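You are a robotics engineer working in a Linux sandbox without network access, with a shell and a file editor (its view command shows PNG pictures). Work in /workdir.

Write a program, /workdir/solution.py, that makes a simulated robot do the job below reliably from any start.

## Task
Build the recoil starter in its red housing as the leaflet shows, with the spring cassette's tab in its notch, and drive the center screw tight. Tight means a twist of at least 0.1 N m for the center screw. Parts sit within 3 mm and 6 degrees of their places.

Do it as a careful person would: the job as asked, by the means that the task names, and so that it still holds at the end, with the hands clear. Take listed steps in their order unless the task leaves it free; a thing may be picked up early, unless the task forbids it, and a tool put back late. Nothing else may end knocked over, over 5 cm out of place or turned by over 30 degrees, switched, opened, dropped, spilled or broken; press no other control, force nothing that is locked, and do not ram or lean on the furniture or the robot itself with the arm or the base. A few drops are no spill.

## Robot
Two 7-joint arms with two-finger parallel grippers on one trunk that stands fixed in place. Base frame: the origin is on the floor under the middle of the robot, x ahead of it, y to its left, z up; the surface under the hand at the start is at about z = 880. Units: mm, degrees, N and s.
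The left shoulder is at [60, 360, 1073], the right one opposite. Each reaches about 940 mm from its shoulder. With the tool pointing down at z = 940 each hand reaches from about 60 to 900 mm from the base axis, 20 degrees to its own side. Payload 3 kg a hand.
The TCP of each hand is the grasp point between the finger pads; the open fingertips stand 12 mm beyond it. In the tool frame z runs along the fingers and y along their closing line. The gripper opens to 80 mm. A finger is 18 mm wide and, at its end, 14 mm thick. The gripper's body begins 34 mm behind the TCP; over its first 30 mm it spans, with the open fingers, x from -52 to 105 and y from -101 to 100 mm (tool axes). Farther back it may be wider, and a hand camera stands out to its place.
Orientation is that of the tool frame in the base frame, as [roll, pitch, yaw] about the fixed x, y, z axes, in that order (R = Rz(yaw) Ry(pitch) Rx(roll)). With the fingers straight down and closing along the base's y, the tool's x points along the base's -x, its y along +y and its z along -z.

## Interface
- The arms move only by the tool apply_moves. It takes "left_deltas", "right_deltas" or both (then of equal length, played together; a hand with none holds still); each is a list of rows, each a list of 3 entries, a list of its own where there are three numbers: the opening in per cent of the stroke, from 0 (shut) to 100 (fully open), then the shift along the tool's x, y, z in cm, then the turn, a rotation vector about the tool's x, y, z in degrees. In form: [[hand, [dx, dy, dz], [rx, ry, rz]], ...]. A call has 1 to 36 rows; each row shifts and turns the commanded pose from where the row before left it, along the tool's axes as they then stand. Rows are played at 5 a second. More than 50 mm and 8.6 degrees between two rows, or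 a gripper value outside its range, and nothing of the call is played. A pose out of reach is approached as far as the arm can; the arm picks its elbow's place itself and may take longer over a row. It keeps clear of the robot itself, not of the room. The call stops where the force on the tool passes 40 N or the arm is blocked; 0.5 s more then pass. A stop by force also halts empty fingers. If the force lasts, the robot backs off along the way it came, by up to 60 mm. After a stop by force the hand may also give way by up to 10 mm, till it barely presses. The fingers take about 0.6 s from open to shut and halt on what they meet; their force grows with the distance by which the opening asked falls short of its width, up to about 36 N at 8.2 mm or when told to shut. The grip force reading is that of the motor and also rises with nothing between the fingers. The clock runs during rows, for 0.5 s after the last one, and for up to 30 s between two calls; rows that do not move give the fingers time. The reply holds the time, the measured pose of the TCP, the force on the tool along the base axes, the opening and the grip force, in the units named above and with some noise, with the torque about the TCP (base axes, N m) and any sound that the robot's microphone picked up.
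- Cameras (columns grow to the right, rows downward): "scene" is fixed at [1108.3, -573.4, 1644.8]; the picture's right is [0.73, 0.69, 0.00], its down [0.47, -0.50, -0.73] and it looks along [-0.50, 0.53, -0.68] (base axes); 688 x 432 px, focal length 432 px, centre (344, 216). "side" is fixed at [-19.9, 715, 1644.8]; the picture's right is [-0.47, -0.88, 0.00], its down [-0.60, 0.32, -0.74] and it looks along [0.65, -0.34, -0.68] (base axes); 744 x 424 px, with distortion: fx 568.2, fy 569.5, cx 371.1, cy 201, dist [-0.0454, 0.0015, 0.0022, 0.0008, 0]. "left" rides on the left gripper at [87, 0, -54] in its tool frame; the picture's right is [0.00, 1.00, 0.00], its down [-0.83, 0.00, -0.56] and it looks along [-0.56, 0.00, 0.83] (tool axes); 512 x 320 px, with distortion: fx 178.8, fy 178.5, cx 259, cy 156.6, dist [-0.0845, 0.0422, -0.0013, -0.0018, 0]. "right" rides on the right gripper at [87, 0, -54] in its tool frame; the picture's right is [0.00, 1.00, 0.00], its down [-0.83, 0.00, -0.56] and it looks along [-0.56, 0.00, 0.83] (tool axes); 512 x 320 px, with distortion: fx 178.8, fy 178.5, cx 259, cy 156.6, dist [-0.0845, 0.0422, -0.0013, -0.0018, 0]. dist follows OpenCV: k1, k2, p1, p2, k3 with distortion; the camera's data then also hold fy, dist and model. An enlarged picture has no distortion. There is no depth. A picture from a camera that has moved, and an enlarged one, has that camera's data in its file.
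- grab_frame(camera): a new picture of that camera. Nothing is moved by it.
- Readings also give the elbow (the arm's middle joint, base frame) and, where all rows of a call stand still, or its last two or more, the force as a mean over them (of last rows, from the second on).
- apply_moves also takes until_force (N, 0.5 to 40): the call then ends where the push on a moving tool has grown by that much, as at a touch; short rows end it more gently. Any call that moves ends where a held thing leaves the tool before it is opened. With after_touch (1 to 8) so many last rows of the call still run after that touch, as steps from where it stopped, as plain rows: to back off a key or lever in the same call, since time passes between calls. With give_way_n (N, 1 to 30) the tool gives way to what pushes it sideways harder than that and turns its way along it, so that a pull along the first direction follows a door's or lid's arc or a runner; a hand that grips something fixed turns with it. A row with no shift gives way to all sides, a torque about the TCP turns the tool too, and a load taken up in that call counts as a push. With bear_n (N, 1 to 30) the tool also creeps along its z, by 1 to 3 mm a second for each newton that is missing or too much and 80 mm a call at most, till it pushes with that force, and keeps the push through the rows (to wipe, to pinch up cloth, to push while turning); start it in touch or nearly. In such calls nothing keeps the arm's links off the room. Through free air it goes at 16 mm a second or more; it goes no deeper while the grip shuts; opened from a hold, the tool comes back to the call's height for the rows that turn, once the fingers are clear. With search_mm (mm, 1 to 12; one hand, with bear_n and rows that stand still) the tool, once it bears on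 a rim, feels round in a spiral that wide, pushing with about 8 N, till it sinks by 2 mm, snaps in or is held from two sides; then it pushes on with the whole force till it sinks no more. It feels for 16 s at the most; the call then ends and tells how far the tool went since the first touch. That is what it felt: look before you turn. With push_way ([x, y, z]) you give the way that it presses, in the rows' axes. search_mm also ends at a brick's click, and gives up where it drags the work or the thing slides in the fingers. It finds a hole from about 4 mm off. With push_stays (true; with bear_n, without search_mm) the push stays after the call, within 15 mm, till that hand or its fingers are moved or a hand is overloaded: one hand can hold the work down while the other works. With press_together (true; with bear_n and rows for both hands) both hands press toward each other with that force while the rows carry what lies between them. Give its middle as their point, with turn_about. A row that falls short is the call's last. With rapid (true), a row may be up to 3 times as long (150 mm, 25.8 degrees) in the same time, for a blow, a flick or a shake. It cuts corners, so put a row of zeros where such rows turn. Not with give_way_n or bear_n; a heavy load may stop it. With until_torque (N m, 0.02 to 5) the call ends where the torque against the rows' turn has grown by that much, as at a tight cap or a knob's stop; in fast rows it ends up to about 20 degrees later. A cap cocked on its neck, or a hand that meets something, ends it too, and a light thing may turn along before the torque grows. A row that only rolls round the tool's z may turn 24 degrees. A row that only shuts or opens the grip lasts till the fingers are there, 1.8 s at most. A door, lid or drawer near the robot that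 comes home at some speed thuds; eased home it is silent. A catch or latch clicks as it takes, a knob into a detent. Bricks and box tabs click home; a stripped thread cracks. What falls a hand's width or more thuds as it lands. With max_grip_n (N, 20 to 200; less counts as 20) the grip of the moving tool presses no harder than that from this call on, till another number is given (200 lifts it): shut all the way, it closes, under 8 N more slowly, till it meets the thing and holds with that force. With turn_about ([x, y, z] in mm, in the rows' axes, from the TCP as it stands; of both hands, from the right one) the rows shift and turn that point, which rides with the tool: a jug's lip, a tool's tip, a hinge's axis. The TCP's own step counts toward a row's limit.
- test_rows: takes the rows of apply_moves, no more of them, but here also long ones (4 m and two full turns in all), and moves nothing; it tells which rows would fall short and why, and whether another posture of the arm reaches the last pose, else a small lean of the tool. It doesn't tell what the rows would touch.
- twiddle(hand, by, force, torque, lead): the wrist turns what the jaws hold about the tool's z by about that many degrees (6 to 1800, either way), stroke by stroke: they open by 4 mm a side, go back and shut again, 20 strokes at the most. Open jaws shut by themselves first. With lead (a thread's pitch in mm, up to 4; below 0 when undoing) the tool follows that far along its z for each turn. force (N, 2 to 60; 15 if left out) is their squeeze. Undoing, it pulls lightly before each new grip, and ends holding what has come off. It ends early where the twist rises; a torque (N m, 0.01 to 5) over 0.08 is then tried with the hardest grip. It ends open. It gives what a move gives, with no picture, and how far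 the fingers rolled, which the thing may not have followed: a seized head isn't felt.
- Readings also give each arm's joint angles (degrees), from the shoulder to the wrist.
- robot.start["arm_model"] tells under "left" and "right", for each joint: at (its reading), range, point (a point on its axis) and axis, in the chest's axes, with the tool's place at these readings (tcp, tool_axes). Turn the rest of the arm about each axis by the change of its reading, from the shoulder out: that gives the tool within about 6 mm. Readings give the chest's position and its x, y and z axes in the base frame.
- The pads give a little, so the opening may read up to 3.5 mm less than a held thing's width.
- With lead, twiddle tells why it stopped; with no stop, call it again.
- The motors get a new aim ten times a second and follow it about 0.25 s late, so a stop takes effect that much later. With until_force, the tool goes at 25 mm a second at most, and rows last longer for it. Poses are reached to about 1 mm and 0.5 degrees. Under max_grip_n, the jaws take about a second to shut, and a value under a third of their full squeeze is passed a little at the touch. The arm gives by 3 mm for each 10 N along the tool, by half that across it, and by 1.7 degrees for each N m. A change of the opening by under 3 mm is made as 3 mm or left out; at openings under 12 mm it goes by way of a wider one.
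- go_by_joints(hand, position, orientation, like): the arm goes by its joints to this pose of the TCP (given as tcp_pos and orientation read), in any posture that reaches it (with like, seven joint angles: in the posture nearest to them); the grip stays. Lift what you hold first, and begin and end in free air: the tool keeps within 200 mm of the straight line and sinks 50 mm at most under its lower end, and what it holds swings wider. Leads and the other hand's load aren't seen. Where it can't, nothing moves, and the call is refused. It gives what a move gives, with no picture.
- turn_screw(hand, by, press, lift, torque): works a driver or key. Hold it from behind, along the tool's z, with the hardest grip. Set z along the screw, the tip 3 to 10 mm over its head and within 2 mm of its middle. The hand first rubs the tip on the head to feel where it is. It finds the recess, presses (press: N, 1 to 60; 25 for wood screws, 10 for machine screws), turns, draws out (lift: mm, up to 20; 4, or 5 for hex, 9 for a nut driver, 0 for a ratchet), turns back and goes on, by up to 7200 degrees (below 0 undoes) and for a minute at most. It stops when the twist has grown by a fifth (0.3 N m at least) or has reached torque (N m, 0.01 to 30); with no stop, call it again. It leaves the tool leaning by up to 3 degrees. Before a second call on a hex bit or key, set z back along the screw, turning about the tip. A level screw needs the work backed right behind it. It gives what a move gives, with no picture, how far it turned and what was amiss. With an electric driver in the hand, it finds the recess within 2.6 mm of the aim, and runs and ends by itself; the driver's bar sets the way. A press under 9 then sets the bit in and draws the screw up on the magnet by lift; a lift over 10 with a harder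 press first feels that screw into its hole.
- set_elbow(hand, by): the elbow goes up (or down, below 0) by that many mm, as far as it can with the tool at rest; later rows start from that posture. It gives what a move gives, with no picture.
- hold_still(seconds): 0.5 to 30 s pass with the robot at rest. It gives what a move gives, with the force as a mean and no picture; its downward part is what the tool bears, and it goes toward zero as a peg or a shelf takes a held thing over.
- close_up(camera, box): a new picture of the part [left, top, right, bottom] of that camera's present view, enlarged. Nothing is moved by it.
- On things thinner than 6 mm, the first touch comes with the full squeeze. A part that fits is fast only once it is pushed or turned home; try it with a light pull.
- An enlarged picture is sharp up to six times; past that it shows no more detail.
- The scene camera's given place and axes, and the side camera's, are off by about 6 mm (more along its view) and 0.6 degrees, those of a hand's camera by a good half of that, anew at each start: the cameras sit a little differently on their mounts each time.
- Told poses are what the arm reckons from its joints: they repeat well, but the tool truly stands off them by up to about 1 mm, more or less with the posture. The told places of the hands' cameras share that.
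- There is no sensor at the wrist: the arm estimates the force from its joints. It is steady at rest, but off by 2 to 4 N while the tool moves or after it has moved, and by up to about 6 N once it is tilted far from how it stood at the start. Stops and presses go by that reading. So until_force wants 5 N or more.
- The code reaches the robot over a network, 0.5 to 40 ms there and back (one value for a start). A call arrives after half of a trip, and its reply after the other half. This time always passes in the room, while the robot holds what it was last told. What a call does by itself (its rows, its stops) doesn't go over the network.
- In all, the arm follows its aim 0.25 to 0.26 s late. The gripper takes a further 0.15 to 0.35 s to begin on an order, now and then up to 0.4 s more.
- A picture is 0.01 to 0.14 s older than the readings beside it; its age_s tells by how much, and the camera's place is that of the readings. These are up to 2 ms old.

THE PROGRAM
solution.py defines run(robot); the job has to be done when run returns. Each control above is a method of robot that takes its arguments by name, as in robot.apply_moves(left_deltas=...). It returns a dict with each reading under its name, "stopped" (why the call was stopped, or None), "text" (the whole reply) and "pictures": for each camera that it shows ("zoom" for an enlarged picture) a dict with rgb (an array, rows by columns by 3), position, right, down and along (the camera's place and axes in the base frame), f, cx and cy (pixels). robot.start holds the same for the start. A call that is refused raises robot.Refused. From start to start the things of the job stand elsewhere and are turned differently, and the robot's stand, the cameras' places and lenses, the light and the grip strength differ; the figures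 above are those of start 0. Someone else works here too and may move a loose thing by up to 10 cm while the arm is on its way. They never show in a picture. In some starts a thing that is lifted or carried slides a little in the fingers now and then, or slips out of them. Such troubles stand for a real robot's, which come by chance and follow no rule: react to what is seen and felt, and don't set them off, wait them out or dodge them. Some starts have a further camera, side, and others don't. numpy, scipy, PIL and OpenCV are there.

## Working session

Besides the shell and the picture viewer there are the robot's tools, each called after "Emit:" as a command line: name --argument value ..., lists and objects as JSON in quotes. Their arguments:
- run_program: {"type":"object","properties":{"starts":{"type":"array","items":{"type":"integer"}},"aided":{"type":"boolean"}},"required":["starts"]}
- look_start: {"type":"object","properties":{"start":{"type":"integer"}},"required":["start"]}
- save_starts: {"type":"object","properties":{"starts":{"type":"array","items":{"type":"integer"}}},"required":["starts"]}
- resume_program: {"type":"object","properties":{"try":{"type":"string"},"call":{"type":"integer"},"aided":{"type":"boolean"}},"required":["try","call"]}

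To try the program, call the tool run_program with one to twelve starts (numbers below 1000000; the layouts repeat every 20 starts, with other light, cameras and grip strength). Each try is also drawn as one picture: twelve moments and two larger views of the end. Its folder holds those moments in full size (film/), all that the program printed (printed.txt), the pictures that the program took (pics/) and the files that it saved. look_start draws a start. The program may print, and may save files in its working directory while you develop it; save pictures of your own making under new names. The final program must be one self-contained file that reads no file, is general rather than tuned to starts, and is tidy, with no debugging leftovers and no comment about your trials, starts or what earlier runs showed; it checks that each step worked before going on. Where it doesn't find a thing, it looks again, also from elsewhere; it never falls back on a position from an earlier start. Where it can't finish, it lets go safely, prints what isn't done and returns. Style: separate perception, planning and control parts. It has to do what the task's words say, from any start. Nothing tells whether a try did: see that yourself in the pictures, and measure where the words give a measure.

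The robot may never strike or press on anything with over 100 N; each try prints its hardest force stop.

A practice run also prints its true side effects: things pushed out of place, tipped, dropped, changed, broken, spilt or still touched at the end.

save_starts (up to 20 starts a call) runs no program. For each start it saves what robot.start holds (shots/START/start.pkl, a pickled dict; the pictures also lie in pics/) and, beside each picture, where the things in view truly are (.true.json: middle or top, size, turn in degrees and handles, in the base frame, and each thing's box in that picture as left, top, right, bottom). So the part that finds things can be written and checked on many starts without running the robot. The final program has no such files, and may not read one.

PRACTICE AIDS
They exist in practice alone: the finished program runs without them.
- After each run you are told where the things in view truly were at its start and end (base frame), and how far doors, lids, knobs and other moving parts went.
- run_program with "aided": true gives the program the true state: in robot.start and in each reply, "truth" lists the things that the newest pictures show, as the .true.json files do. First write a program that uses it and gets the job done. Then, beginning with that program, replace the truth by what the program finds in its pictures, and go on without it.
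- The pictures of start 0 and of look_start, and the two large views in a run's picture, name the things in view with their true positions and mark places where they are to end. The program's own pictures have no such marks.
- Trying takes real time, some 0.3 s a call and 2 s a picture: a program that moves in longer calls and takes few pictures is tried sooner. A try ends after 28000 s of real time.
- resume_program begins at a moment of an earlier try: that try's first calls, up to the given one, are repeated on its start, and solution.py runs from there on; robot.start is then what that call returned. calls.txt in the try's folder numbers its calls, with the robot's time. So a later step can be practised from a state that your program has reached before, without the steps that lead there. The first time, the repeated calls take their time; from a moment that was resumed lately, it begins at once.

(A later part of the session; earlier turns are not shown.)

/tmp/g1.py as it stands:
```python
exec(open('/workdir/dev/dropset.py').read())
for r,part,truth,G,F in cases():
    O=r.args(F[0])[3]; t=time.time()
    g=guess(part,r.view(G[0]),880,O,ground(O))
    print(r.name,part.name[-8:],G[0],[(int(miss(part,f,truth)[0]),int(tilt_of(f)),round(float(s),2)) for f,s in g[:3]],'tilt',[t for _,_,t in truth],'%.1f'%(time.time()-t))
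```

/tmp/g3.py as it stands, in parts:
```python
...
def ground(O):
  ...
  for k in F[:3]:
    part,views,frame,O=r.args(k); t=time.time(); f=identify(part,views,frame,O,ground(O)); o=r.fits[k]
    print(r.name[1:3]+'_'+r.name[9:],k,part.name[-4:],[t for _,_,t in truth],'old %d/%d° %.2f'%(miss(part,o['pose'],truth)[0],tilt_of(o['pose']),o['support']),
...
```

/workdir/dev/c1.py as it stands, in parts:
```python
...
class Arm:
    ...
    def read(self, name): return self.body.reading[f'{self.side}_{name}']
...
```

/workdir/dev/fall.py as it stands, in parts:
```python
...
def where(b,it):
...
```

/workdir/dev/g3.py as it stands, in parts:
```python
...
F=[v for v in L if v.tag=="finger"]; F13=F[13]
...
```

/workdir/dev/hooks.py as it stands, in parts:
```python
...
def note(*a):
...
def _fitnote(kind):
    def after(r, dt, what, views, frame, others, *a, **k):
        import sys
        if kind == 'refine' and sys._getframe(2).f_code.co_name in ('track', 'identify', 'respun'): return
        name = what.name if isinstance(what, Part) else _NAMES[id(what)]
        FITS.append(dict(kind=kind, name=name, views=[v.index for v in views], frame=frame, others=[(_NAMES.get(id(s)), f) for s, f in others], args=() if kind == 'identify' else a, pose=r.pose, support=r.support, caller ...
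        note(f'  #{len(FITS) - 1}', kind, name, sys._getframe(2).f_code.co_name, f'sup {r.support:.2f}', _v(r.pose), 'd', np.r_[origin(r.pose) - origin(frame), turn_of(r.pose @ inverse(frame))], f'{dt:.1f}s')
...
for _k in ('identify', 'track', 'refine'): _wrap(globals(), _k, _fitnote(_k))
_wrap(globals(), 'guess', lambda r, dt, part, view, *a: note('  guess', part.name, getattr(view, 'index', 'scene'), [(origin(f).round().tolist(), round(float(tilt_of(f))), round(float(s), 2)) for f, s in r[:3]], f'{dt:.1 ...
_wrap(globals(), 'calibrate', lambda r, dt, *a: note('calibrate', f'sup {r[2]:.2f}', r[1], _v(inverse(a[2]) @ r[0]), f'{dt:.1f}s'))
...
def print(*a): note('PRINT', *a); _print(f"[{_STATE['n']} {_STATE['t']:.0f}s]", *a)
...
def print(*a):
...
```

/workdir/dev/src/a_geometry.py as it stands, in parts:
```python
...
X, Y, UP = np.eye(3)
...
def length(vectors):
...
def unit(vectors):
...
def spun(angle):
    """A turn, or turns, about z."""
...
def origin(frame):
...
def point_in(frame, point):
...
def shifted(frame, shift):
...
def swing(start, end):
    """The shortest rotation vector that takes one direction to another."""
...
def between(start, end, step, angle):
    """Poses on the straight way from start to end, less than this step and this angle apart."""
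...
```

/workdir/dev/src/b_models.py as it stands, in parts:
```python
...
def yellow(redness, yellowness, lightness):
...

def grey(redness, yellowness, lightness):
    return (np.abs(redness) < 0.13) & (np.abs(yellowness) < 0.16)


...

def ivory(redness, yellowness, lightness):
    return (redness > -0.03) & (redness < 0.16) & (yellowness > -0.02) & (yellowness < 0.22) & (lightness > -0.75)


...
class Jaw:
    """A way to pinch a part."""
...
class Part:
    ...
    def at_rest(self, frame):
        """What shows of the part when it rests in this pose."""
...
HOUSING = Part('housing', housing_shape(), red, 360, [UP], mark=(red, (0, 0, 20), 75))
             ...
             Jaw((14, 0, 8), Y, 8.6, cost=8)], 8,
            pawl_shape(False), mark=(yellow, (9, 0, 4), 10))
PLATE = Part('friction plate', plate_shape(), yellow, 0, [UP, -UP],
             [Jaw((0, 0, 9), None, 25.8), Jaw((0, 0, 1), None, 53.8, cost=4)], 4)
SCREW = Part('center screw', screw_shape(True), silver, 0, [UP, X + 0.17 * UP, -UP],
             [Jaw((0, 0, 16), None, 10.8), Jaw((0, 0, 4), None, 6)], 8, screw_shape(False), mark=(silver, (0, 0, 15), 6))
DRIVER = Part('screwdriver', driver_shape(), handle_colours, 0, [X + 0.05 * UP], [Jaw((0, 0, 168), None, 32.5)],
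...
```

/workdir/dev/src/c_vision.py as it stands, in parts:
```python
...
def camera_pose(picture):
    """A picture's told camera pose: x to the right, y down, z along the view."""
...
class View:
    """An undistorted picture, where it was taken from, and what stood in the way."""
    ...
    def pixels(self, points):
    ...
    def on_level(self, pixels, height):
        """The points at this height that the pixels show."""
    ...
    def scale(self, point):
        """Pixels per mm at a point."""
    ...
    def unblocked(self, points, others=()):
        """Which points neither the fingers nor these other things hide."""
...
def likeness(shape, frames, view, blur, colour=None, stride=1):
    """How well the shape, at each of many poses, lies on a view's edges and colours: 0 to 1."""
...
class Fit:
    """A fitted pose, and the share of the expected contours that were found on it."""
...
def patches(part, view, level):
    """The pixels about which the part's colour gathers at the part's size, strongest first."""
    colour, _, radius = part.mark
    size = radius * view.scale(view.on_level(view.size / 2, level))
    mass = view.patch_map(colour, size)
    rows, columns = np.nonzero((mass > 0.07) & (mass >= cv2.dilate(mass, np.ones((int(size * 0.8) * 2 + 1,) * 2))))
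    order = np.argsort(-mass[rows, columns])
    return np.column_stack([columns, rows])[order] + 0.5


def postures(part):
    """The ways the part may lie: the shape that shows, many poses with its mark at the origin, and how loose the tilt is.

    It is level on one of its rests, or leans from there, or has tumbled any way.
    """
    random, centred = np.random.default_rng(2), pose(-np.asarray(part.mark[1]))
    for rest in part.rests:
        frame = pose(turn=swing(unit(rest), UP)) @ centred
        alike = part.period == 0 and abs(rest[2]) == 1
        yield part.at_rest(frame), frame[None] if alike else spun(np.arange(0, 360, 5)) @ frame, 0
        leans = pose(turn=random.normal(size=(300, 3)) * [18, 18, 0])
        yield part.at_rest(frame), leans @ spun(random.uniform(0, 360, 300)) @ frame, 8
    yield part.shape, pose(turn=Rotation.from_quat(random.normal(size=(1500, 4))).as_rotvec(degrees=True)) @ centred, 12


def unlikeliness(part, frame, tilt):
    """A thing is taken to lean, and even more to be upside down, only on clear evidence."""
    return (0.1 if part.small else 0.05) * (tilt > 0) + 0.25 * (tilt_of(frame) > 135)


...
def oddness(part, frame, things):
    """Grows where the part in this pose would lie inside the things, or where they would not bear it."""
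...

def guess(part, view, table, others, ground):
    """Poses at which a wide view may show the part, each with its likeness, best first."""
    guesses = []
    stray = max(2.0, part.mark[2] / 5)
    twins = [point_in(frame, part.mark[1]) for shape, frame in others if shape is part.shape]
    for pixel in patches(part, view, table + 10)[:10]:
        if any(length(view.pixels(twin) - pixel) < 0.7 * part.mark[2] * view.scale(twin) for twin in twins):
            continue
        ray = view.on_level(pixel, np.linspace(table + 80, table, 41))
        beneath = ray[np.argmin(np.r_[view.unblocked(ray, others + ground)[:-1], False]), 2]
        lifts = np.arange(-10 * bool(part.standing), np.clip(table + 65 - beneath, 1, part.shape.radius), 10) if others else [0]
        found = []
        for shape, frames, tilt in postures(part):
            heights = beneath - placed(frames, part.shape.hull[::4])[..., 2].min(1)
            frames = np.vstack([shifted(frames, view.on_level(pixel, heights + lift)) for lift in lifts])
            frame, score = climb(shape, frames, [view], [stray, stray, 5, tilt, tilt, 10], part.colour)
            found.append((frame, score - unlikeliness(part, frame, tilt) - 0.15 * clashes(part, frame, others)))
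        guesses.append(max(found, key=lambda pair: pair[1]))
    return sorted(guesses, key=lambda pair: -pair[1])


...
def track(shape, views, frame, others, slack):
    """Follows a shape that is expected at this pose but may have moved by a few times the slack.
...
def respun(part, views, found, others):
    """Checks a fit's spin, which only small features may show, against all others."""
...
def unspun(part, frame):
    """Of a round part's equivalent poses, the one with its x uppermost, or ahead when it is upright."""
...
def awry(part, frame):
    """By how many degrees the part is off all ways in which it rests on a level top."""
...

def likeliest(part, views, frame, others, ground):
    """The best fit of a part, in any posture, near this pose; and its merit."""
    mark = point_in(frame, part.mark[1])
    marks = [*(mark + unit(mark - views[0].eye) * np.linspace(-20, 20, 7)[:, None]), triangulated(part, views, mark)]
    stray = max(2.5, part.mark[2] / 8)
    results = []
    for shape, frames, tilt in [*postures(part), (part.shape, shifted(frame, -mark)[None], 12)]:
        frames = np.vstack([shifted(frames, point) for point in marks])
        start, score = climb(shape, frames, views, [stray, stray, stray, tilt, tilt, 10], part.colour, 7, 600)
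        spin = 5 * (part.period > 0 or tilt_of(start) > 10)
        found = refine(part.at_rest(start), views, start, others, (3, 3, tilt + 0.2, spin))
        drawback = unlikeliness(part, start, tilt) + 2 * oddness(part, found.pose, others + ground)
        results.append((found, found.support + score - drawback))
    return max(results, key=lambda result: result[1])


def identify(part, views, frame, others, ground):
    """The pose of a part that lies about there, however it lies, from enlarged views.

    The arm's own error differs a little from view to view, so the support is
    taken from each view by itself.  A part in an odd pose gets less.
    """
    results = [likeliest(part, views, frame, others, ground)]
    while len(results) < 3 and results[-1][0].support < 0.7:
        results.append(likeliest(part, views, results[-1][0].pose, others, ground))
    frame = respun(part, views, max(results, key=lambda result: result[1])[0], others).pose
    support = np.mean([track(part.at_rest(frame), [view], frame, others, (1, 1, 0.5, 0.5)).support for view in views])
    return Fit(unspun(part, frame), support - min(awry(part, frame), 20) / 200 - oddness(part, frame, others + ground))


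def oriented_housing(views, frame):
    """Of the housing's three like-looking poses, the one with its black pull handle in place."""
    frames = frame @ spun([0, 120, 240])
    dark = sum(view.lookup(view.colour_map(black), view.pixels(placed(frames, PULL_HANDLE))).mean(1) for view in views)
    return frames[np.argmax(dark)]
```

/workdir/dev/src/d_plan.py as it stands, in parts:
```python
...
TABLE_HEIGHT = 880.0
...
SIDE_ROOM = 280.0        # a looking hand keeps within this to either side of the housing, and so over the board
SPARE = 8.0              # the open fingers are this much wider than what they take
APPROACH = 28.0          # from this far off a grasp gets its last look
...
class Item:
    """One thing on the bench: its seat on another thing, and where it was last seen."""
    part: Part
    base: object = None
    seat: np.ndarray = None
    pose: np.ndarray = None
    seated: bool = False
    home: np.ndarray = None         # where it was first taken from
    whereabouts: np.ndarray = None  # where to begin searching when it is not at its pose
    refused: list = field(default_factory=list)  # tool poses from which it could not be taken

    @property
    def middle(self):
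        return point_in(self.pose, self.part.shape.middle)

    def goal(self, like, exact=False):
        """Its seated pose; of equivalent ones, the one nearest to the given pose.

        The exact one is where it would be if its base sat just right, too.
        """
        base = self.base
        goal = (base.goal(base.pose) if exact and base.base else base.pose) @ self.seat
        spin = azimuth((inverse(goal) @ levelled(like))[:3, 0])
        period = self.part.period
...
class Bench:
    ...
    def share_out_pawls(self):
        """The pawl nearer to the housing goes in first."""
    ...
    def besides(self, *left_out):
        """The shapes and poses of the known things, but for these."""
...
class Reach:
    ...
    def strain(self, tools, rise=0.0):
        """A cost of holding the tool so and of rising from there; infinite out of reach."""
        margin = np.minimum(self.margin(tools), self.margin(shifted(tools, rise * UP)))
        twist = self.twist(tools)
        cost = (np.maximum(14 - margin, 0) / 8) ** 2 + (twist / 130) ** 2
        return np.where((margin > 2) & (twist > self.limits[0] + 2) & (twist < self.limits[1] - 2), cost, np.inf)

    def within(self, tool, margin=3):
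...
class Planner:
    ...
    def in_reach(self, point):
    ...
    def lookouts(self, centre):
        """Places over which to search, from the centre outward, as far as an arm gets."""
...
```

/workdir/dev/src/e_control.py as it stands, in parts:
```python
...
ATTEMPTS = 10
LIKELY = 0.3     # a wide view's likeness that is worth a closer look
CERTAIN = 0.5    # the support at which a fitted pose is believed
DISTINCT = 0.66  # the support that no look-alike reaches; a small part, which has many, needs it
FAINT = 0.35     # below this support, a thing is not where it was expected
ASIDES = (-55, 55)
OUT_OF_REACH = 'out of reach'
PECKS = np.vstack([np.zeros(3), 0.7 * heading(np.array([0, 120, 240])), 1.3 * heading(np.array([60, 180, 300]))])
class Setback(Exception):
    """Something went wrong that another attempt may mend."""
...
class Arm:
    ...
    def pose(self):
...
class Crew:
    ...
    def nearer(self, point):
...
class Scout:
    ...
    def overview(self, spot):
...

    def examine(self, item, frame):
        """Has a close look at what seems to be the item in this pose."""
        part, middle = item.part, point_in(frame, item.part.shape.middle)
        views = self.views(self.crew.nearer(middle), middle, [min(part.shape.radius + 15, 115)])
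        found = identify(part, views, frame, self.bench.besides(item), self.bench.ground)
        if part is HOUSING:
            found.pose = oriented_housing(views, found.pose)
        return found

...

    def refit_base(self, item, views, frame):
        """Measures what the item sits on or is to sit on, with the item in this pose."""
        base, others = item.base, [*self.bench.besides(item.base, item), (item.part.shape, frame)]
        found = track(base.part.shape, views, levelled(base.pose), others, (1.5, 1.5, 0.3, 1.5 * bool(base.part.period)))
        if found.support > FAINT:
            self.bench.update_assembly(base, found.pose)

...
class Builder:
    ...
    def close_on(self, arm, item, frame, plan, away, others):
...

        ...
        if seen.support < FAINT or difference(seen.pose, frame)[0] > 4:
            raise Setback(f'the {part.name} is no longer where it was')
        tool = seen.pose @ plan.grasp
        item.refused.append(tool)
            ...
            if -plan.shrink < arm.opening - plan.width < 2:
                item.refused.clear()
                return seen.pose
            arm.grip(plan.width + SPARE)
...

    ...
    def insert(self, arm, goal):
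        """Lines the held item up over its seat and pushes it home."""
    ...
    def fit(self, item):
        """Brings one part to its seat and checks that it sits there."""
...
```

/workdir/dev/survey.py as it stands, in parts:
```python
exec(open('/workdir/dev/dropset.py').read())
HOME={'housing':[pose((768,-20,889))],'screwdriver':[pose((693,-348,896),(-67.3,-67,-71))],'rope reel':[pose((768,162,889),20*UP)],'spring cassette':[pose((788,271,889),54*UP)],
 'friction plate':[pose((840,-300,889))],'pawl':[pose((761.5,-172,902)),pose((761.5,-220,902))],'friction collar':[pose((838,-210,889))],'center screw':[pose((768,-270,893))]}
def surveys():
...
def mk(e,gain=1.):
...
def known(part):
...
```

```bash
cd /workdir; grep -n "PRINT" runs/031_start107/events.txt | cut -c1-150 | head -8; awk 'NR>=38 && NR<=135' runs/031_start107/events.txt | grep -v guess | cut -c1-200 | grep -v "settled" | head -75
```

```text
427:[113 254s] PRINT Trying again: the spring cassette is no longer where it was.
498:[195 362s] PRINT Trying again: the spring cassette does not go in.
544:[256 450s] PRINT Trying again: the spring cassette does not sit in its place.
676:[351 594s] PRINT Trying again: the friction collar is no longer where it was.
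1056:[444 783s] PRINT Trying again: the fingers did not get a hold on the friction collar.
1458:[537 972s] PRINT Trying again: the right hand was stopped on its way.
1929:[647 1203s] PRINT Trying again: the left hand was stopped on its way.
2652:[810 1612s] PRINT Trying again: the friction collar is no longer where it was.
[40 57s]   #27 refine spring cassette likeliest sup 0.69 [788.4, 271.8, 888.7, 0.0, -0.1, 54.9] d [-0.3  0.1  0.4  0.1 -0.1  0.5] 0.0s
[40 57s]   #28 refine spring cassette likeliest sup 0.67 [788.3, 271.6, 889.1, -1.2, -0.1, -93.8] d [-0.  -0.1  0.1  0.2  0.2 -0.6] 0.0s
[40 57s]   #29 refine spring cassette likeliest sup 0.78 [788.7, 272.2, 898.4, 9.7, -179.7, -0.2] d [-0.1 -0.1  0.  -0.1  0.1 -1. ] 0.0s
[40 57s]   #30 refine spring cassette likeliest sup 0.57 [792.3, 273.0, 897.7, 8.3, -168.0, 1.9] d [-0.3 -0.2  0.5  1.   0.7 -0.4] 0.0s
[40 57s]   #31 refine spring cassette likeliest sup 0.64 [788.7, 271.9, 889.1, -0.3, -2.0, 54.7] d [ 0.2  0.1 -0.2 -0.9 -0.7  0.1] 0.0s
[40 57s]   #32 refine spring cassette likeliest sup 0.68 [788.3, 271.7, 888.9, 0.0, -0.3, 54.2] d [-0.3 -0.1  0.2 -0.2 -0.8  0.9] 0.0s
[40 57s]   #33 refine spring cassette likeliest sup 0.67 [788.3, 271.7, 888.9, -0.0, -0.1, 54.2] d [-0.3  0.1  0.3  0.  -0.1  0.9] 0.0s
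[40 57s]   #34 refine spring cassette likeliest sup 0.72 [788.4, 271.8, 888.7, -0.5, -0.5, 54.5] d [-0.  -0.1 -0.1 -0.1 -0.4 -0.1] 0.0s
[40 57s]   #35 refine spring cassette likeliest sup 0.79 [788.7, 272.2, 898.4, 9.8, -179.7, -0.2] d [-0.2 -0.2 -0.2 -0.1  0.1 -0.8] 0.0s
[40 57s]   #36 refine spring cassette likeliest sup 0.64 [788.8, 272.4, 897.7, 15.4, -176.7, 5.1] d [ 0.3  0.  -0.4 -0.1 -0.1 -0.3] 0.0s
[40 57s]   #37 refine spring cassette likeliest sup 0.58 [789.0, 271.8, 887.8, -6.5, -5.8, -108.7] d [-0.   0.1 -0.4 -0.3 -0.2  0.8] 0.0s
[40 57s]   #38 refine spring cassette likeliest sup 0.65 [788.6, 271.9, 888.5, 0.8, -0.7, 54.6] d [-0.5 -0.   0.3  0.2 -0.   0.4] 0.0s
[40 57s]   #39 track spring cassette identify sup 0.77 [788.7, 271.9, 889.2, -0.0, -0.1, 55.0] d [ 0.3  0.2  0.5 -0.   0.   0.1] 0.1s
[40 57s]   #40 track spring cassette identify sup 0.77 [788.0, 271.8, 889.2, -0.1, -0.3, 53.9] d [-0.4  0.   0.5 -0.  -0.2 -1. ] 0.1s
[40 57s]   #41 identify spring cassette examine sup 0.77 [788.4, 271.8, 888.7, 0.0, -0.1, 54.9] d [ 0.4  0.7 -2.   0.1 -0.1  1. ] 4.6s
[45 72s]   #42 refine friction plate likeliest sup 0.75 [840.1, -300.2, 888.3, -0.0, 0.1, 18.1] d [-0.1  0.2  0.5 -0.   0.1 -0. ] 0.0s
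[45 72s]   #43 refine friction plate likeliest sup 0.77 [840.1, -300.2, 888.2, 0.5, 0.7, 165.0] d [-0.1  0.2 -0.1  0.7  0.9 -0. ] 0.0s
[45 72s]   #44 refine friction plate likeliest sup 0.80 [840.1, -300.2, 890.3, 179.2, 15.2, 0.0] d [-0.5  0.1  0.3 -0.   0.  -1. ] 0.0s
[45 72s]   #45 refine friction plate likeliest sup 0.51 [840.3, -300.2, 894.5, 168.4, -37.0, 14.0] d [-0.1  0.1  0.3  0.2 -0.3  0.1] 0.0s
[45 72s]   #46 refine friction plate likeliest sup 0.78 [840.0, -300.1, 888.4, 0.2, -0.1, 168.4] d [-0.2  0.2  0.4  0.1  1.6  0. ] 0.0s
[45 72s]   #47 refine friction plate likeliest sup 0.77 [840.0, -300.1, 888.4, -0.3, 0.2, -16.5] d [ 0.3 -0.4 -0.1  0.7 -0.3 -0. ] 0.0s
[45 72s]   #48 track friction plate identify sup 0.91 [840.9, -300.2, 887.2, -0.0, 0.2, 18.1] d [ 0.8  0.  -1.1 -0.   0.1 -0. ] 0.1s
[45 72s]   #49 track friction plate identify sup 0.74 [840.3, -301.0, 887.7, -0.1, 0.0, 18.1] d [ 0.2 -0.7 -0.6 -0.1 -0.   0. ] 0.1s
[45 72s]   #50 identify friction plate examine sup 0.82 [840.1, -300.2, 888.3, -0.0, 0.1, -0.0] d [-2.3  1.4  0.9 -0.   0.1 -7.5] 1.6s
[49 83s]   #51 refine pawl* likeliest sup 0.72 [762.8, -219.8, 901.7, 0.0, -0.0, -0.1] d [ 0.7 -0.1  0.3  0.  -0.   0.6] 0.0s
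[49 83s]   #52 refine pawl* likeliest sup 0.71 [762.9, -219.8, 901.6, 0.0, -0.5, -0.2] d [0.2 0.1 0.4 1.3 0.5 0.8] 0.0s
[49 83s]   #53 refine pawl likeliest sup 0.35 [761.0, -215.1, 906.2, 89.9, -4.6, 0.0] d [-0.1  0.  -0.4 -0.1 -3.   0. ] 0.0s
[49 83s]   #54 refine pawl likeliest sup 0.40 [765.2, -219.8, 897.4, 37.8, -3.8, 1.9] d [ 0.6 -0.  -0.4 -3.3  0.  -1. ] 0.0s
[49 83s]   #55 refine pawl likeliest sup 0.30 [763.0, -226.3, 901.4, -89.9, 3.5, -2.4] d [ 0.2  0.1  0.3  0.1  0.6 -0. ] 0.0s
[49 83s]   #56 refine pawl likeliest sup 0.36 [758.5, -223.3, 907.4, -86.7, 23.6, 5.5] d [-0.1  0.3  0.3 -0.5  0.2  0.2] 0.0s
[49 83s]   #57 refine pawl likeliest sup 0.39 [762.6, -219.8, 910.7, 179.8, -4.6, 0.0] d [-0.   0.1  0.2 -0.  -0.  -0.8] 0.0s
[49 83s]   #58 refine pawl likeliest sup 0.38 [762.5, -219.8, 910.6, 179.4, -4.5, 1.0] d [-0.  -0.   0.1  2.5 -1.3 -2.1] 0.0s
[49 83s]   #59 refine pawl* likeliest sup 0.71 [762.9, -219.8, 901.6, 0.0, -0.5, -0.2] d [ 0.6 -0.1  0.4 -0.5  1.8 -0.1] 0.0s
[49 83s]   #60 refine pawl* likeliest sup 0.71 [762.8, -219.8, 901.6, 0.0, -0.5, -0.2] d [ 0.1  0.6  0.3  1.7  1.4 -0.8] 0.0s
[49 83s]   #61 track pawl* identify sup 0.89 [762.9, -219.7, 901.6, 0.3, -0.2, -0.1] d [ 0.1  0.1 -0.1  0.3 -0.1  0.1] 0.1s
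[49 83s]   #62 track pawl* identify sup 0.87 [762.3, -220.0, 901.3, -0.2, -0.2, -0.2] d [-0.5 -0.2 -0.4 -0.2 -0.2 -0.1] 0.1s
[49 83s]   #63 identify pawl examine sup 0.88 [762.8, -219.8, 901.7, 0.0, -0.0, -0.1] d [-1.1 -0.1  2.3  0.  -0.  -0.7] 2.0s
[54 98s]   #64 refine pawl* likeliest sup 0.37 [904.1, 400.6, 883.5, -0.0, -0.0, -88.6] d [ 0.  -0.4  0.1 -0.   0.  -0.1] 0.0s
[54 98s]   #65 refine pawl likeliest sup 0.51 [901.1, 389.5, 889.6, 17.8, -24.3, -89.6] d [ 0.4  1.3 -0.5  1.8 -1.   0.5] 0.0s
[54 98s]   #66 refine pawl likeliest sup 0.35 [903.7, 385.5, 885.0, 89.8, 5.7, 0.9] d [ 0.   0.9 -0.1 -0.2  3.  -0. ] 0.0s
[54 98s]   #67 refine pawl likeliest sup 0.38 [895.9, 386.9, 900.7, 88.4, 52.5, -44.4] d [-1.1 -2.   1.9 -0.1  0.1 -0.9] 0.0s
[54 98s]   #68 refine pawl likeliest sup 0.38 [910.9, 379.2, 883.9, -71.6, -65.9, 66.7] d [ 0.6  0.8 -0.6 -0.6  0.1 -0. ] 0.0s
[54 98s]   #69 refine pawl likeliest sup 0.35 [904.9, 385.9, 893.1, -107.0, -81.3, 59.5] d [-0.2  0.1  0.5 -0.6 -3.2  0.1] 0.0s
[54 98s]   #70 refine pawl likeliest sup 0.31 [909.2, 386.6, 884.5, 143.1, 108.9, 0.2] d [-0.4 -1.3  0.4  0.  -0.  -0.6] 0.0s
[54 98s]   #71 refine pawl likeliest sup 0.36 [897.4, 372.7, 892.9, 120.1, 109.4, 67.2] d [-0.1 -0.6  0.3  1.6 -1.9  0.3] 0.0s
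[54 98s]   #72 refine pawl likeliest sup 0.46 [902.1, 387.0, 888.1, 9.6, -31.9, -92.5] d [-0.1 -0.4  1.   2.1 -3.5  1.1] 0.0s
[54 98s]   #73 refine pawl likeliest sup 0.35 [906.2, 389.3, 881.3, 1.1, -47.5, 91.8] d [-0.4 -0.5  0.2  3.6  1.8  2.8] 0.0s
[54 98s]   #74 refine pawl* likeliest sup 0.38 [903.7, 399.5, 883.9, -0.0, 0.0, -88.5] d [ 0.2 -0.2 -0.   0.   0.  -0.2] 0.0s
[54 98s]   #75 refine pawl likeliest sup 0.44 [905.2, 406.1, 884.3, 39.4, -18.7, -82.2] d [-0.2  0.5 -0.3  2.1 -1.6  2.3] 0.0s
[54 98s]   #76 refine pawl likeliest sup 0.35 [903.7, 385.5, 884.9, 89.8, 5.8, 1.0] d [-0.1  0.4  0.2 -0.2  3.  -0. ] 0.0s
[54 98s]   #77 refine pawl likeliest sup 0.40 [904.6, 407.8, 885.1, 50.5, -4.8, -75.2] d [-0.3  0.3 -0.1  0.5 -2.   1.5] 0.0s
[54 98s]   #78 refine pawl likeliest sup 0.40 [911.0, 376.7, 885.3, -76.8, -56.9, 58.6] d [-0.2 -0.8  0.6 -1.2  0.3 -0. ] 0.0s
[54 98s]   #79 refine pawl likeliest sup 0.43 [901.0, 405.4, 882.3, -44.4, 39.5, -88.9] d [ 0.9  1.7 -0.8  2.6 -6.2  0.4] 0.0s
[54 98s]   #80 refine pawl likeliest sup 0.30 [909.1, 386.2, 884.8, 143.1, 109.0, 0.2] d [ 0.1  0.3 -0.4 -0.  -0.  -0.9] 0.0s
[54 98s]   #81 refine pawl likeliest sup 0.40 [901.3, 381.9, 887.9, 106.7, 101.8, 35.7] d [ 0.1  0.8 -0.4  0.4 -6.2  1. ] 0.0s
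[54 98s]   #82 refine pawl likeliest sup 0.44 [905.4, 407.0, 884.0, 41.0, -13.5, -82.3] d [-0.2 -0.6  1.   1.4 -2.   0.1] 0.0s
[54 98s]   #83 refine pawl likeliest sup 0.50 [904.5, 404.4, 884.1, 31.6, -17.1, -85.0] d [ 0.5  1.1 -0.2  2.1 -4.5  0.7] 0.0s
[54 98s]   #84 refine pawl* likeliest sup 0.48 [913.3, 400.8, 869.8, -0.0, 0.0, 77.2] d [ 0.1  0.4 -0.2 -0.  -0.  -1.9] 0.0s
[54 98s]   #85 refine pawl likeliest sup 0.48 [907.9, 404.6, 879.4, 22.6, -28.1, -89.3] d [-1.  -1.2  1.1  1.3 -0.8  1.8] 0.0s
[54 98s]   #86 refine pawl likeliest sup 0.37 [923.2, 419.2, 872.8, 60.7, -80.9, -80.4] d [ 0.3  0.4 -0.3 -0.4  0.1 -0.1] 0.0s
[54 98s]   #87 refine pawl likeliest sup 0.36 [903.1, 385.8, 885.6, 107.5, 103.7, 36.4] d [-0.1 -0.4  0.3  0.3 -5.5  0.7] 0.0s
[54 98s]   #88 refine pawl likeliest sup 0.45 [918.5, 402.0, 871.8, -75.8, -57.9, 57.8] d [ 0.6  1.6 -0.9  0.1 -0.  -0.1] 0.0s
[54 98s]   #89 refine pawl likeliest sup 0.32 [896.6, 389.7, 889.0, -42.7, 48.8, -74.4] d [-0.3 -0.8  0.4 -0.9 -1.9 -0.5] 0.0s
[54 98s]   #90 refine pawl likeliest sup 0.37 [913.4, 400.8, 878.3, 143.0, 109.1, 0.2] d [-0.2  0.2  0.2 -0.   0.  -0.8] 0.0s
[54 98s]   #91 refine pawl likeliest sup 0.37 [901.7, 382.5, 887.4, 106.7, 100.7, 33.4] d [-0.1 -0.8  0.2  2.4 -6.4  2.1] 0.0s
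[54 98s]   #92 refine pawl likeliest sup 0.47 [905.3, 403.3, 883.1, 28.3, -20.6, -86.8] d [ 1.5  1.9 -1.5  0.3 -5.8  0. ] 0.0s
[54 98s]   #93 refine pawl likeliest sup 0.51 [906.5, 406.0, 881.4, 30.8, -19.7, -85.4] d [-0.3 -1.2  1.7  2.6 -4.4 -0.1] 0.0s
[54 98s]   #94 track pawl identify sup 0.63 [901.2, 389.5, 889.8, 18.0, -24.5, -89.7] d [ 0.1 -0.   0.2  0.  -0.3 -0.1] 0.1s
[54 98s]   #95 track pawl identify sup 0.41 [901.0, 389.2, 889.5, 17.8, -24.2, -89.7] d [-0.1 -0.2 -0.1  0.1  0.1 -0.1] 0.1s
[54 98s]   #96 identify pawl examine sup 0.42 [901.1, 389.5, 889.6, 17.8, -24.3, -89.6] d [   5.6   19.1   -4.8   97.9  -23.4 -137.3] 5.7s
[58 108s]   #97 refine pawl* likeliest sup 0.38 [908.4, 412.7, 876.6, 0.0, 0.0, -88.3] d [ 0.4 -0.2  0.2  0.   0.  -1.4] 0.0s
[58 108s]   #98 refine pawl likeliest sup 0.40 [912.6, 421.5, 890.9, 20.0, -29.2, -90.0] d [ 0.5 -0.8  0.7 -0.3 -5.1 -0.2] 0.0s
[58 108s]   #99 refine pawl likeliest sup 0.25 [915.3, 423.3, 896.0, 70.6, -66.8, -65.9] d [ 0.5  0.5 -0.6 -0.7 -0.  -0. ] 0.0s
[58 108s]   #100 refine pawl likeliest sup 0.44 [905.4, 423.1, 884.0, 47.4, 11.2, -76.6] d [-0.  -1.3  0.  -2.2 -1.4 -1.3] 0.0s
[58 108s]   #101 refine pawl likeliest sup 0.31 [908.2, 423.4, 896.0, -68.2, 71.7, -73.0] d [ 0.   0.1 -0.1 -1.1  0.1  0. ] 0.0s
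```

```bash
cd /workdir; cp -r dev/src dev/src_v4; cat > /tmp/ed.py <<'E'
import sys; sys.path.insert(0,'/workdir/dev'); from edit import *
sub('b','''def grey(redness''','''def deep_yellow(redness, yellowness, lightness):
    """Counts more, the deeper it is than the wood in a glare."""
    return yellow(redness, yellowness, lightness) * np.clip((yellowness - 1.05 * redness - 0.2) / 0.4, 0, 1)


def grey(redness''')
sub('b','''def ivory(redness''','''def cool_grey(redness, yellowness, lightness):
    """Counts more, the cooler it is than the wood in a glare."""
    return grey(redness, yellowness, lightness) * (lightness > -1) * np.exp(-10 * np.maximum(redness + yellowness, 0))


def ivory(redness''')
sub('b',"mark=(yellow, (9, 0, 4), 10))","mark=(deep_yellow, (9, 0, 4), 10))")
sub('b',"Jaw((0, 0, 1), None, 53.8, cost=4)], 4)","Jaw((0, 0, 1), None, 53.8, cost=4)], 4, mark=(deep_yellow, (0, 0, 5), 27))")
sub('b',"mark=(silver, (0, 0, 15), 6))","mark=(cool_grey, (0, 0, 15), 6))")
sub('b','''    @property
    def small(self):
        return self.shape.radius < 20

''','')
sub('c','(mass > 0.07)','(mass > 0.05)')
between('c','def postures(part):','def unlikeliness','''def postures(part, tidy):
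    """The ways the part may lie: the shape that shows, many poses with its mark at the origin, and how loose the tilt is.

    A tidy part is level on its first rest.  Else it is on any of them, or leans from there, or has tumbled any way.
    """
    random, centred, ways = np.random.default_rng(2), pose(-np.asarray(part.mark[1])), []
    for rest in part.rests:
        frame = pose(turn=swing(unit(rest), UP)) @ centred
        alike = part.period == 0 and abs(rest[2]) == 1
        ways.append((part.at_rest(frame), frame[None] if alike else spun(np.arange(0, 360, 5)) @ frame, 0))
        leans = pose(turn=random.normal(size=(300, 3)) * [18, 18, 0])
        ways.append((part.at_rest(frame), leans @ spun(random.uniform(0, 360, 300)) @ frame, 8))
    tumbles = pose(turn=Rotation.from_quat(random.normal(size=(1500, 4))).as_rotvec(degrees=True))
    return ways[:1] if tidy else [*ways, (part.shape, tumbles @ centred, 12)]


''')
sub('c',"(0.1 if part.small else 0.05)","(0.1 if part.shape.radius < 20 else 0.05)")
sub('c',"def guess(part, view, table, others, ground):","def guess(part, tidy, view, table, others, ground):")
sub('c',"table + 10)[:10]:","table + 10)[:25 if tidy else 12]:")
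sub('c',"for shape, frames, tilt in postures(part):","for shape, frames, tilt in postures(part, tidy):")
sub('c',"def likeliest(part, views, frame, others, ground):","def likeliest(part, tidy, views, frame, others, ground):")
sub('c',"in [*postures(part), (part.shape, shifted(frame, -mark)[None], 12)]:","in postures(part, tidy) + [(part.shape, shifted(frame, -mark)[None], 12)] * (not tidy):")
between('c','def identify(','def oriented_housing','''def identify(part, tidy, views, frame, others, ground):
    """The pose of a part that lies about there, from enlarged views.

    Half of its support is the likeness, and a part in an odd pose gets less.  The
    arm's own error differs a little from view to view, so each view is judged by itself.
    """
    results = [likeliest(part, tidy, views, frame, others, ground)]
    while len(results) < 3 and results[-1][0].support < 0.7:
        results.append(likeliest(part, tidy, views, results[-1][0].pose, others, ground))
    frame = respun(part, views, max(results, key=lambda result: result[1])[0], others).pose
    shape, marks = part.at_rest(frame), []
    for view in views:
        found = track(shape, [view], frame, others, (1, 1, 0.5, 0.5))
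        marks += [found.support, *likeness(shape, found.pose[None], view, 0.35, part.colour)]
    return Fit(unspun(part, frame), np.mean(marks) - min(awry(part, frame), 20) / 250 - oddness(part, frame, others + ground))


''')
sub('d',"""    refused: list = field(default_factory=list)  # tool poses from which it could not be taken
""","""    refused: list = field(default_factory=list)  # tool poses from which it could not be taken
    mirages: list = field(default_factory=list)  # places where it seemed to be, but did not show to the hand that came for it

    @property
    def untouched(self):
        return self.home is None and not self.refused
""")
sub('d',"""        cost = (np.maximum(14 - margin, 0) / 8) ** 2 + (twist / 130) ** 2
        return np.where((margin > 2) & (twist > self.limits[0] + 2) & (twist < self.limits[1] - 2), cost, np.inf)""",
"""        cost = (np.maximum(14 - margin, 0) / 8) ** 2 + (twist / 130) ** 2
        own_side = origin(tools)[..., 1] * self.side > -CROSSING
        return np.where((margin > 2) & own_side & (twist > self.limits[0] + 2) & (twist < self.limits[1] - 2), cost, np.inf)""")
sub('d',"SPARE = 8.0 ","CROSSING = 150.0         # a hand goes this far into the other one's half at most\nSPARE = 8.0 ")
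between('e',"LIKELY = 0.3","ASIDES",'''LIKELY = 0.3      # a wide view's likeness that is worth a closer look
PLAUSIBLE = 0.42  # the support at which a thing may be what is looked for
DISTINCT = 0.56   # the support that no look-alike reaches
CERTAIN = 0.5     # the support at which a thing that is followed is believed to be there
FAINT = 0.35      # below this support, it is not where it was expected
''')
between('e',"    def examine(self, item, frame):","    def refit_base",'''    def examine(self, item, frame, tidy):
        """Has a close look at what seems to be the item in this pose."""
        part, middle = item.part, point_in(frame, item.part.shape.middle)
        views = self.views(self.crew.nearer(middle), middle, [min(part.shape.radius + 15, 115)])
        found = identify(part, tidy, views, frame, self.bench.besides(item), self.bench.ground)
        if part is HOUSING:
            found.pose = oriented_housing(views, found.pose)
        if any(length(mirage - middle) < part.shape.radius + 20 for mirage in item.mirages):
            found.support -= 0.15
        return found

    def pick_out(self, item, views, tidy):
        """Examines what looks most like the item in these wide views; returns the best fit."""
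        bench, best = self.bench, Fit(None, 0.0)
        guesses = [pair for view in views for pair in guess(item.part, tidy, view, bench.table, bench.besides(item), bench.ground)
                   if pair[1] > LIKELY and self.planner.in_reach(origin(pair[0]))]
        for frame, _ in sorted(guesses, key=lambda pair: -pair[1])[:6]:
            with suppress(Setback):
                best = max(best, self.examine(item, frame, tidy))
            if best.support > DISTINCT:
                break
        return best

    def search(self, item, spots, tidy=False):
        """Looks over these spots until the item is found; the longer that takes, the less support will do."""
        item.pose, best = None, Fit(None, 0.0)
        for count, spot in enumerate(spots):
            with suppress(Setback):
                best = max(best, self.pick_out(item, [self.overview(spot)], tidy))
            if best.support > max(DISTINCT - 0.025 * count, PLAUSIBLE):
                item.pose = best.pose
                return
        trouble, item.mirages = Setback if item.mirages else Unfinished, []
        raise trouble(f'the {item.part.name} is nowhere to be seen')

    def locate(self, item):
        """Finds the item where it was last seen, or else round about."""
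        if item.pose is not None:
            item.whereabouts = item.middle
            found = self.examine(item, item.pose, item.untouched)
            stayed = length(point_in(found.pose, item.part.shape.middle) - item.middle) < 4
            if found.support > (PLAUSIBLE if stayed else DISTINCT):
                item.pose = found.pose
                return
        self.search(item, self.planner.lookouts(origin(self.bench.housing.pose) if item.whereabouts is None else item.whereabouts))

    def survey(self):
        """Finds the housing, and then what lies beside it, from large to small."""
        picture = self.crew.body.robot.start['pictures']['scene']
        hints = guess(HOUSING, True, View(picture, camera_pose(picture), np.full(3, 200)), TABLE_HEIGHT, [], [])
        spots = [origin(frame) for frame, _ in hints if self.planner.in_reach(origin(frame))]
        self.search(self.bench.housing, spots[:2] + self.planner.lookouts(self.planner.straight_ahead), True)
        views = [self.overview(origin(self.bench.housing.pose) + side * 200 * Y) for side in (1, -1)]
        for item in sorted(self.bench.items[1:], key=lambda item: -item.part.shape.radius):
            found = self.pick_out(item, views, True)
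            item.pose = found.pose if found.support > PLAUSIBLE else None
        self.bench.share_out_pawls()

''')
sub('e',"""> 4:
            raise Setback(f'the {part.name} is no longer where it was')""","""> 4:
            item.mirages.append(point_in(frame, part.shape.middle))
            raise Setback(f'the {part.name} is no longer where it was')""")
sub('e',"                item.refused.clear()\n","                item.refused, item.mirages = [], []\n")
E
python3 /tmp/ed.py
python3 - <<'E'
p='/workdir/dev/hooks.py'; s=open(p).read()
s=s.replace("""    def after(r, dt, what, views, frame, others, *a, **k):
        import sys
        if kind == 'refine' and sys._getframe(2).f_code.co_name in ('track', 'identify', 'respun'): return
""","""    def after(r, dt, what, *a, **k):
        import sys
        if kind == 'identify': a = a[1:]
        views, frame, others, *a = a
        if kind != 'identify' and sys._getframe(2).f_code.co_name in ('track', 'identify', 'respun', 'likeliest'): return
""").replace("lambda r, dt, part, view, *a: note('  guess'","lambda r, dt, part, tidy, view, *a: note('  guess'")
open(p,'w').write(s)
E
sed -i 's/guess(part,r.view/guess(part,False,r.view/' /tmp/g1.py; sed -i 's/identify(part,views/identify(part,False,views/' /tmp/g3.py
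cat > /tmp/a.py <<'E'
exec(open('/workdir/dev/survey.py').read())
S=surveys(); G=ground([(HOUSING.shape,HOME['housing'][0])])
g=float(sys.argv[1])
for name in list(HOME)[1:]:
    part=PARTS[name]; R=[]; Sc=[]; F=[]; I=[]; t=time.time()
    for n in S:
        V=[mk(e,g) for e in S[n]['wide']]; O=known(part)
        gs=sorted([p for v in V for p in guess(part,True,v,880,O,G)],key=lambda p:-p[1])
        ok=lambda f,T:length((point_in(f,part.mark[1])-point_in(T,part.mark[1]))[:2])<15
        false=[s for f,s in gs if not any(ok(f,T) for T in HOME[name])]
        for j,T in enumerate(HOME[name]):
            tr=[(f,s) for f,s in gs if ok(f,T)]
            if not tr: print('  missed',name,n); continue
            Sc.append(tr[0][1]); R.append(sum(s>tr[0][1] for s in false)); F.append(max(false,default=0))
            if (name,j) in S[n]['near']:
                f=identify(part,True,[mk(e,g) for e in S[n]['near'][name,j][0]],tr[0][0],O,G); I.append(f.support)
                if length(origin(f.pose)-origin(T))>5 or f.support<.56: print('  ',name,n,vec(f.pose),round(f.support,2))
    print(name,'rank',np.bincount(R),'true',np.percentile(Sc,[0,50]),'false',np.percentile(F,[50,100]),'ident',np.percentile(I,[0,50]),'%.1fs'%((time.time()-t)/len(S)),flush=True)
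E
export OMP_NUM_THREADS=1; python3 /tmp/a.py 1 > /tmp/o1 & python3 /tmp/a.py 1.25 > /tmp/o2; wait; cat /tmp/o1; echo; cat /tmp/o2
```

```text
screwdriver rank [25] true [0.63 0.68] false [0.39 0.41] ident [0.65 0.7 ] 0.8s
rope reel rank [25] true [0.6  0.72] false [0.14 0.19] ident [0.73 0.83] 1.0s
spring cassette rank [25] true [0.68 0.75] false [0.25 0.35] ident [0.62 0.65] 1.7s
friction plate rank [25] true [0.62 0.67] false [0.26 0.3 ] ident [0.65 0.76] 1.0s
pawl rank [50] true [0.57 0.7 ] false [0.45 0.53] ident [0.71 0.81] 1.7s
   friction collar 107 [ 838.18 -210.08  888.66    0.02    0.04    0.  ] 0.53
friction collar rank [25] true [0.62 0.71] false [0.3 0.5] ident [0.53 0.72] 1.6s
center screw rank [ 4 10  4  1  4  2] true [0.53 0.6 ] false [0.65 0.71] ident [0.64 0.73] 1.5s

   screwdriver 20 [ 691.17 -353.28  899.07  -67.17  -67.11  -70.67] 0.74
screwdriver rank [25] true [0.62 0.68] false [0.39 0.41] ident [0.66 0.7 ] 0.8s
rope reel rank [25] true [0.6  0.71] false [0.14 0.19] ident [0.73 0.83] 1.0s
spring cassette rank [25] true [0.68 0.74] false [0.25 0.36] ident [0.62 0.65] 1.7s
friction plate rank [25] true [0.6  0.67] false [0.27 0.3 ] ident [0.61 0.72] 1.0s
  missed pawl 107
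pawl rank [48  0  0  0  0  0  0  0  0  0  0  0  0  0  0  0  0  0  0  0  0  1] true [0.27 0.67] false [0.46 0.5 ] ident [0.6  0.84] 1.8s
   friction collar 11 [ 837.69 -210.01  889.92   -0.03    0.08   -0.  ] 0.54
   friction collar 14 [ 839.37 -210.12  889.92   -0.      0.05   -0.  ] 0.56
   friction collar 16 [ 836.83 -209.76  889.64    0.04    0.05    0.  ] 0.49
   friction collar 26 [ 838.1  -209.2   889.36    0.02    0.04    0.  ] 0.54
   friction collar 101 [ 838.68 -209.68  888.88    0.06    0.02    0.  ] 0.55
   friction collar 102 [ 838.29 -210.28  888.82    0.02    0.08    0.  ] 0.5
   friction collar 103 [ 838.01 -209.55  889.74   -0.01    0.03   -0.  ] 0.54
  missed friction collar 107
friction collar rank [24] true [0.62 0.69] false [0.31 0.46] ident [0.49 0.62] 1.7s
   center screw 16 [ 767.66 -269.06  891.33    0.01   -0.     -0.  ] 0.53
   center screw 102 [ 767.88 -270.11  891.99   -0.     -0.01    0.  ] 0.54
center screw rank [3 7 2 4 4 3 0 0 2] true [0.39 0.6 ] false [0.64 0.69] ident [0.53 0.68] 1.6s
```

```bash
cd /workdir; cat > /tmp/ed.py <<'E'
import sys; sys.path.insert(0,'/workdir/dev'); from edit import *
sub('c',"""        if any(length(view.pixels(twin) - pixel) < 0.7 * part.mark[2] * view.scale(twin) for twin in twins):
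            continue
""","""        on_twin = any(length(view.pixels(twin) - pixel) < 0.7 * part.mark[2] * view.scale(twin) for twin in twins)
        if on_twin or tidy and not view.unblocked(view.on_level(pixel[None], table + 10), others):
            continue
""")
sub('c',"table + 10)[:25 if tidy else 12]:","table + 10)[:30 if tidy else 12]:")
E
python3 /tmp/ed.py; sed -i "s/for name in list(HOME)\[1:\]:/for name in list(HOME)[-3:]:/; s/            Sc.append/            if sum(s>tr[0][1] for s in false)>1: print('   ',n,[(origin(f).round().tolist(),round(float(s),2)) for f,s in gs[:4]])\n            Sc.append/; s/f.support<.56/f.support<.45/" /tmp/a.py
export OMP_NUM_THREADS=1; python3 /tmp/a.py 1 > /tmp/o1 & python3 /tmp/a.py 1.25 > /tmp/o2; wait; cat /tmp/o1; echo; cat /tmp/o2
```

```text
pawl rank [50] true [0.57 0.7 ] false [0.45 0.53] ident [0.71 0.81] 1.5s
friction collar rank [25] true [0.62 0.71] false [0.3  0.35] ident [0.53 0.72] 1.2s
    11 [([680.0, 236.0, 894.0], 0.61), ([949.0, 418.0, 871.0], 0.6), ([681.0, 235.0, 901.0], 0.58), ([776.0, -272.0, 878.0], 0.57)]
    16 [([954.0, 423.0, 867.0], 0.64), ([681.0, 219.0, 877.0], 0.6), ([680.0, 242.0, 862.0], 0.58), ([774.0, -271.0, 880.0], 0.53)]
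    23 [([808.0, 51.0, 901.0], 0.59), ([947.0, 418.0, 872.0], 0.54), ([775.0, -271.0, 883.0], 0.54), ([687.0, 270.0, 903.0], 0.32)]
    101 [([681.0, 239.0, 873.0], 0.67), ([681.0, 178.0, 899.0], 0.64), ([682.0, 237.0, 891.0], 0.62), ([776.0, -271.0, 876.0], 0.59)]
    102 [([805.0, 54.0, 902.0], 0.59), ([946.0, 419.0, 870.0], 0.57), ([777.0, -273.0, 876.0], 0.55), ([679.0, 277.0, 854.0], 0.32)]
    107 [([950.0, 420.0, 869.0], 0.61), ([810.0, 47.0, 898.0], 0.59), ([773.0, -271.0, 883.0], 0.55), ([751.0, -282.0, 900.0], 0.29)]
center screw rank [14  5  3  3] true [0.53 0.6 ] false [0.6  0.67] ident [0.64 0.73] 0.8s

    107 [([702.0, -260.0, 878.0], 0.49), ([950.0, -43.0, 873.0], 0.46), ([666.0, -206.0, 911.0], 0.45), ([913.0, 380.0, 872.0], 0.44)]
  missed pawl 107
pawl rank [48  0  0  0  0  0  0  0  0  0  0  0  0  0  0  0  0  0  0  0  1] true [0.27 0.67] false [0.46 0.5 ] ident [0.6  0.84] 1.6s
  missed friction collar 107
friction collar rank [24] true [0.62 0.69] false [0.31 0.35] ident [0.49 0.62] 1.3s
    2 [([680.0, 217.0, 885.0], 0.63), ([944.0, 415.0, 874.0], 0.61), ([816.0, 40.0, 887.0], 0.59), ([774.0, -273.0, 881.0], 0.58)]
    11 [([950.0, 418.0, 871.0], 0.61), ([811.0, 45.0, 895.0], 0.58), ([680.0, 204.0, 896.0], 0.56), ([681.0, 192.0, 863.0], 0.56)]
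    12 [([681.0, 186.0, 895.0], 0.67), ([679.0, 176.0, 882.0], 0.64), ([777.0, -274.0, 877.0], 0.59), ([935.0, 406.0, 881.0], 0.57)]
    16 [([950.0, 419.0, 871.0], 0.69), ([681.0, 185.0, 879.0], 0.55), ([822.0, 34.0, 880.0], 0.54), ([680.0, 206.0, 868.0], 0.54)]
    18 [([680.0, 240.0, 863.0], 0.64), ([680.0, 218.0, 870.0], 0.62), ([776.0, -272.0, 878.0], 0.61), ([681.0, 236.0, 893.0], 0.6)]
    23 [([811.0, 47.0, 895.0], 0.57), ([949.0, 420.0, 870.0], 0.55), ([775.0, -271.0, 883.0], 0.51), ([839.0, -215.0, 875.0], 0.31)]
    101 [([952.0, 422.0, 868.0], 0.64), ([680.0, 241.0, 861.0], 0.63), ([681.0, 177.0, 891.0], 0.62), ([681.0, 176.0, 885.0], 0.6)]
    102 [([808.0, 50.0, 896.0], 0.59), ([924.0, 400.0, 888.0], 0.57), ([679.0, 262.0, 879.0], 0.55), ([679.0, 202.0, 864.0], 0.54)]
    103 [([680.0, 242.0, 864.0], 0.73), ([921.0, 399.0, 891.0], 0.62), ([772.0, -272.0, 885.0], 0.61), ([814.0, 43.0, 890.0], 0.57)]
    104 [([925.0, 397.0, 888.0], 0.63), ([808.0, 50.0, 899.0], 0.58), ([776.0, -272.0, 877.0], 0.52), ([680.0, 272.0, 865.0], 0.32)]
    106 [([681.0, 242.0, 857.0], 0.65), ([950.0, 419.0, 871.0], 0.57), ([809.0, 49.0, 900.0], 0.57), ([775.0, -272.0, 878.0], 0.55)]
    107 [([950.0, 420.0, 868.0], 0.61), ([804.0, 54.0, 906.0], 0.58), ([774.0, -272.0, 879.0], 0.41), ([686.0, 276.0, 885.0], 0.31)]
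center screw rank [8 5 6 2 0 4] true [0.39 0.6 ] false [0.61 0.73] ident [0.53 0.68] 1.0s
```

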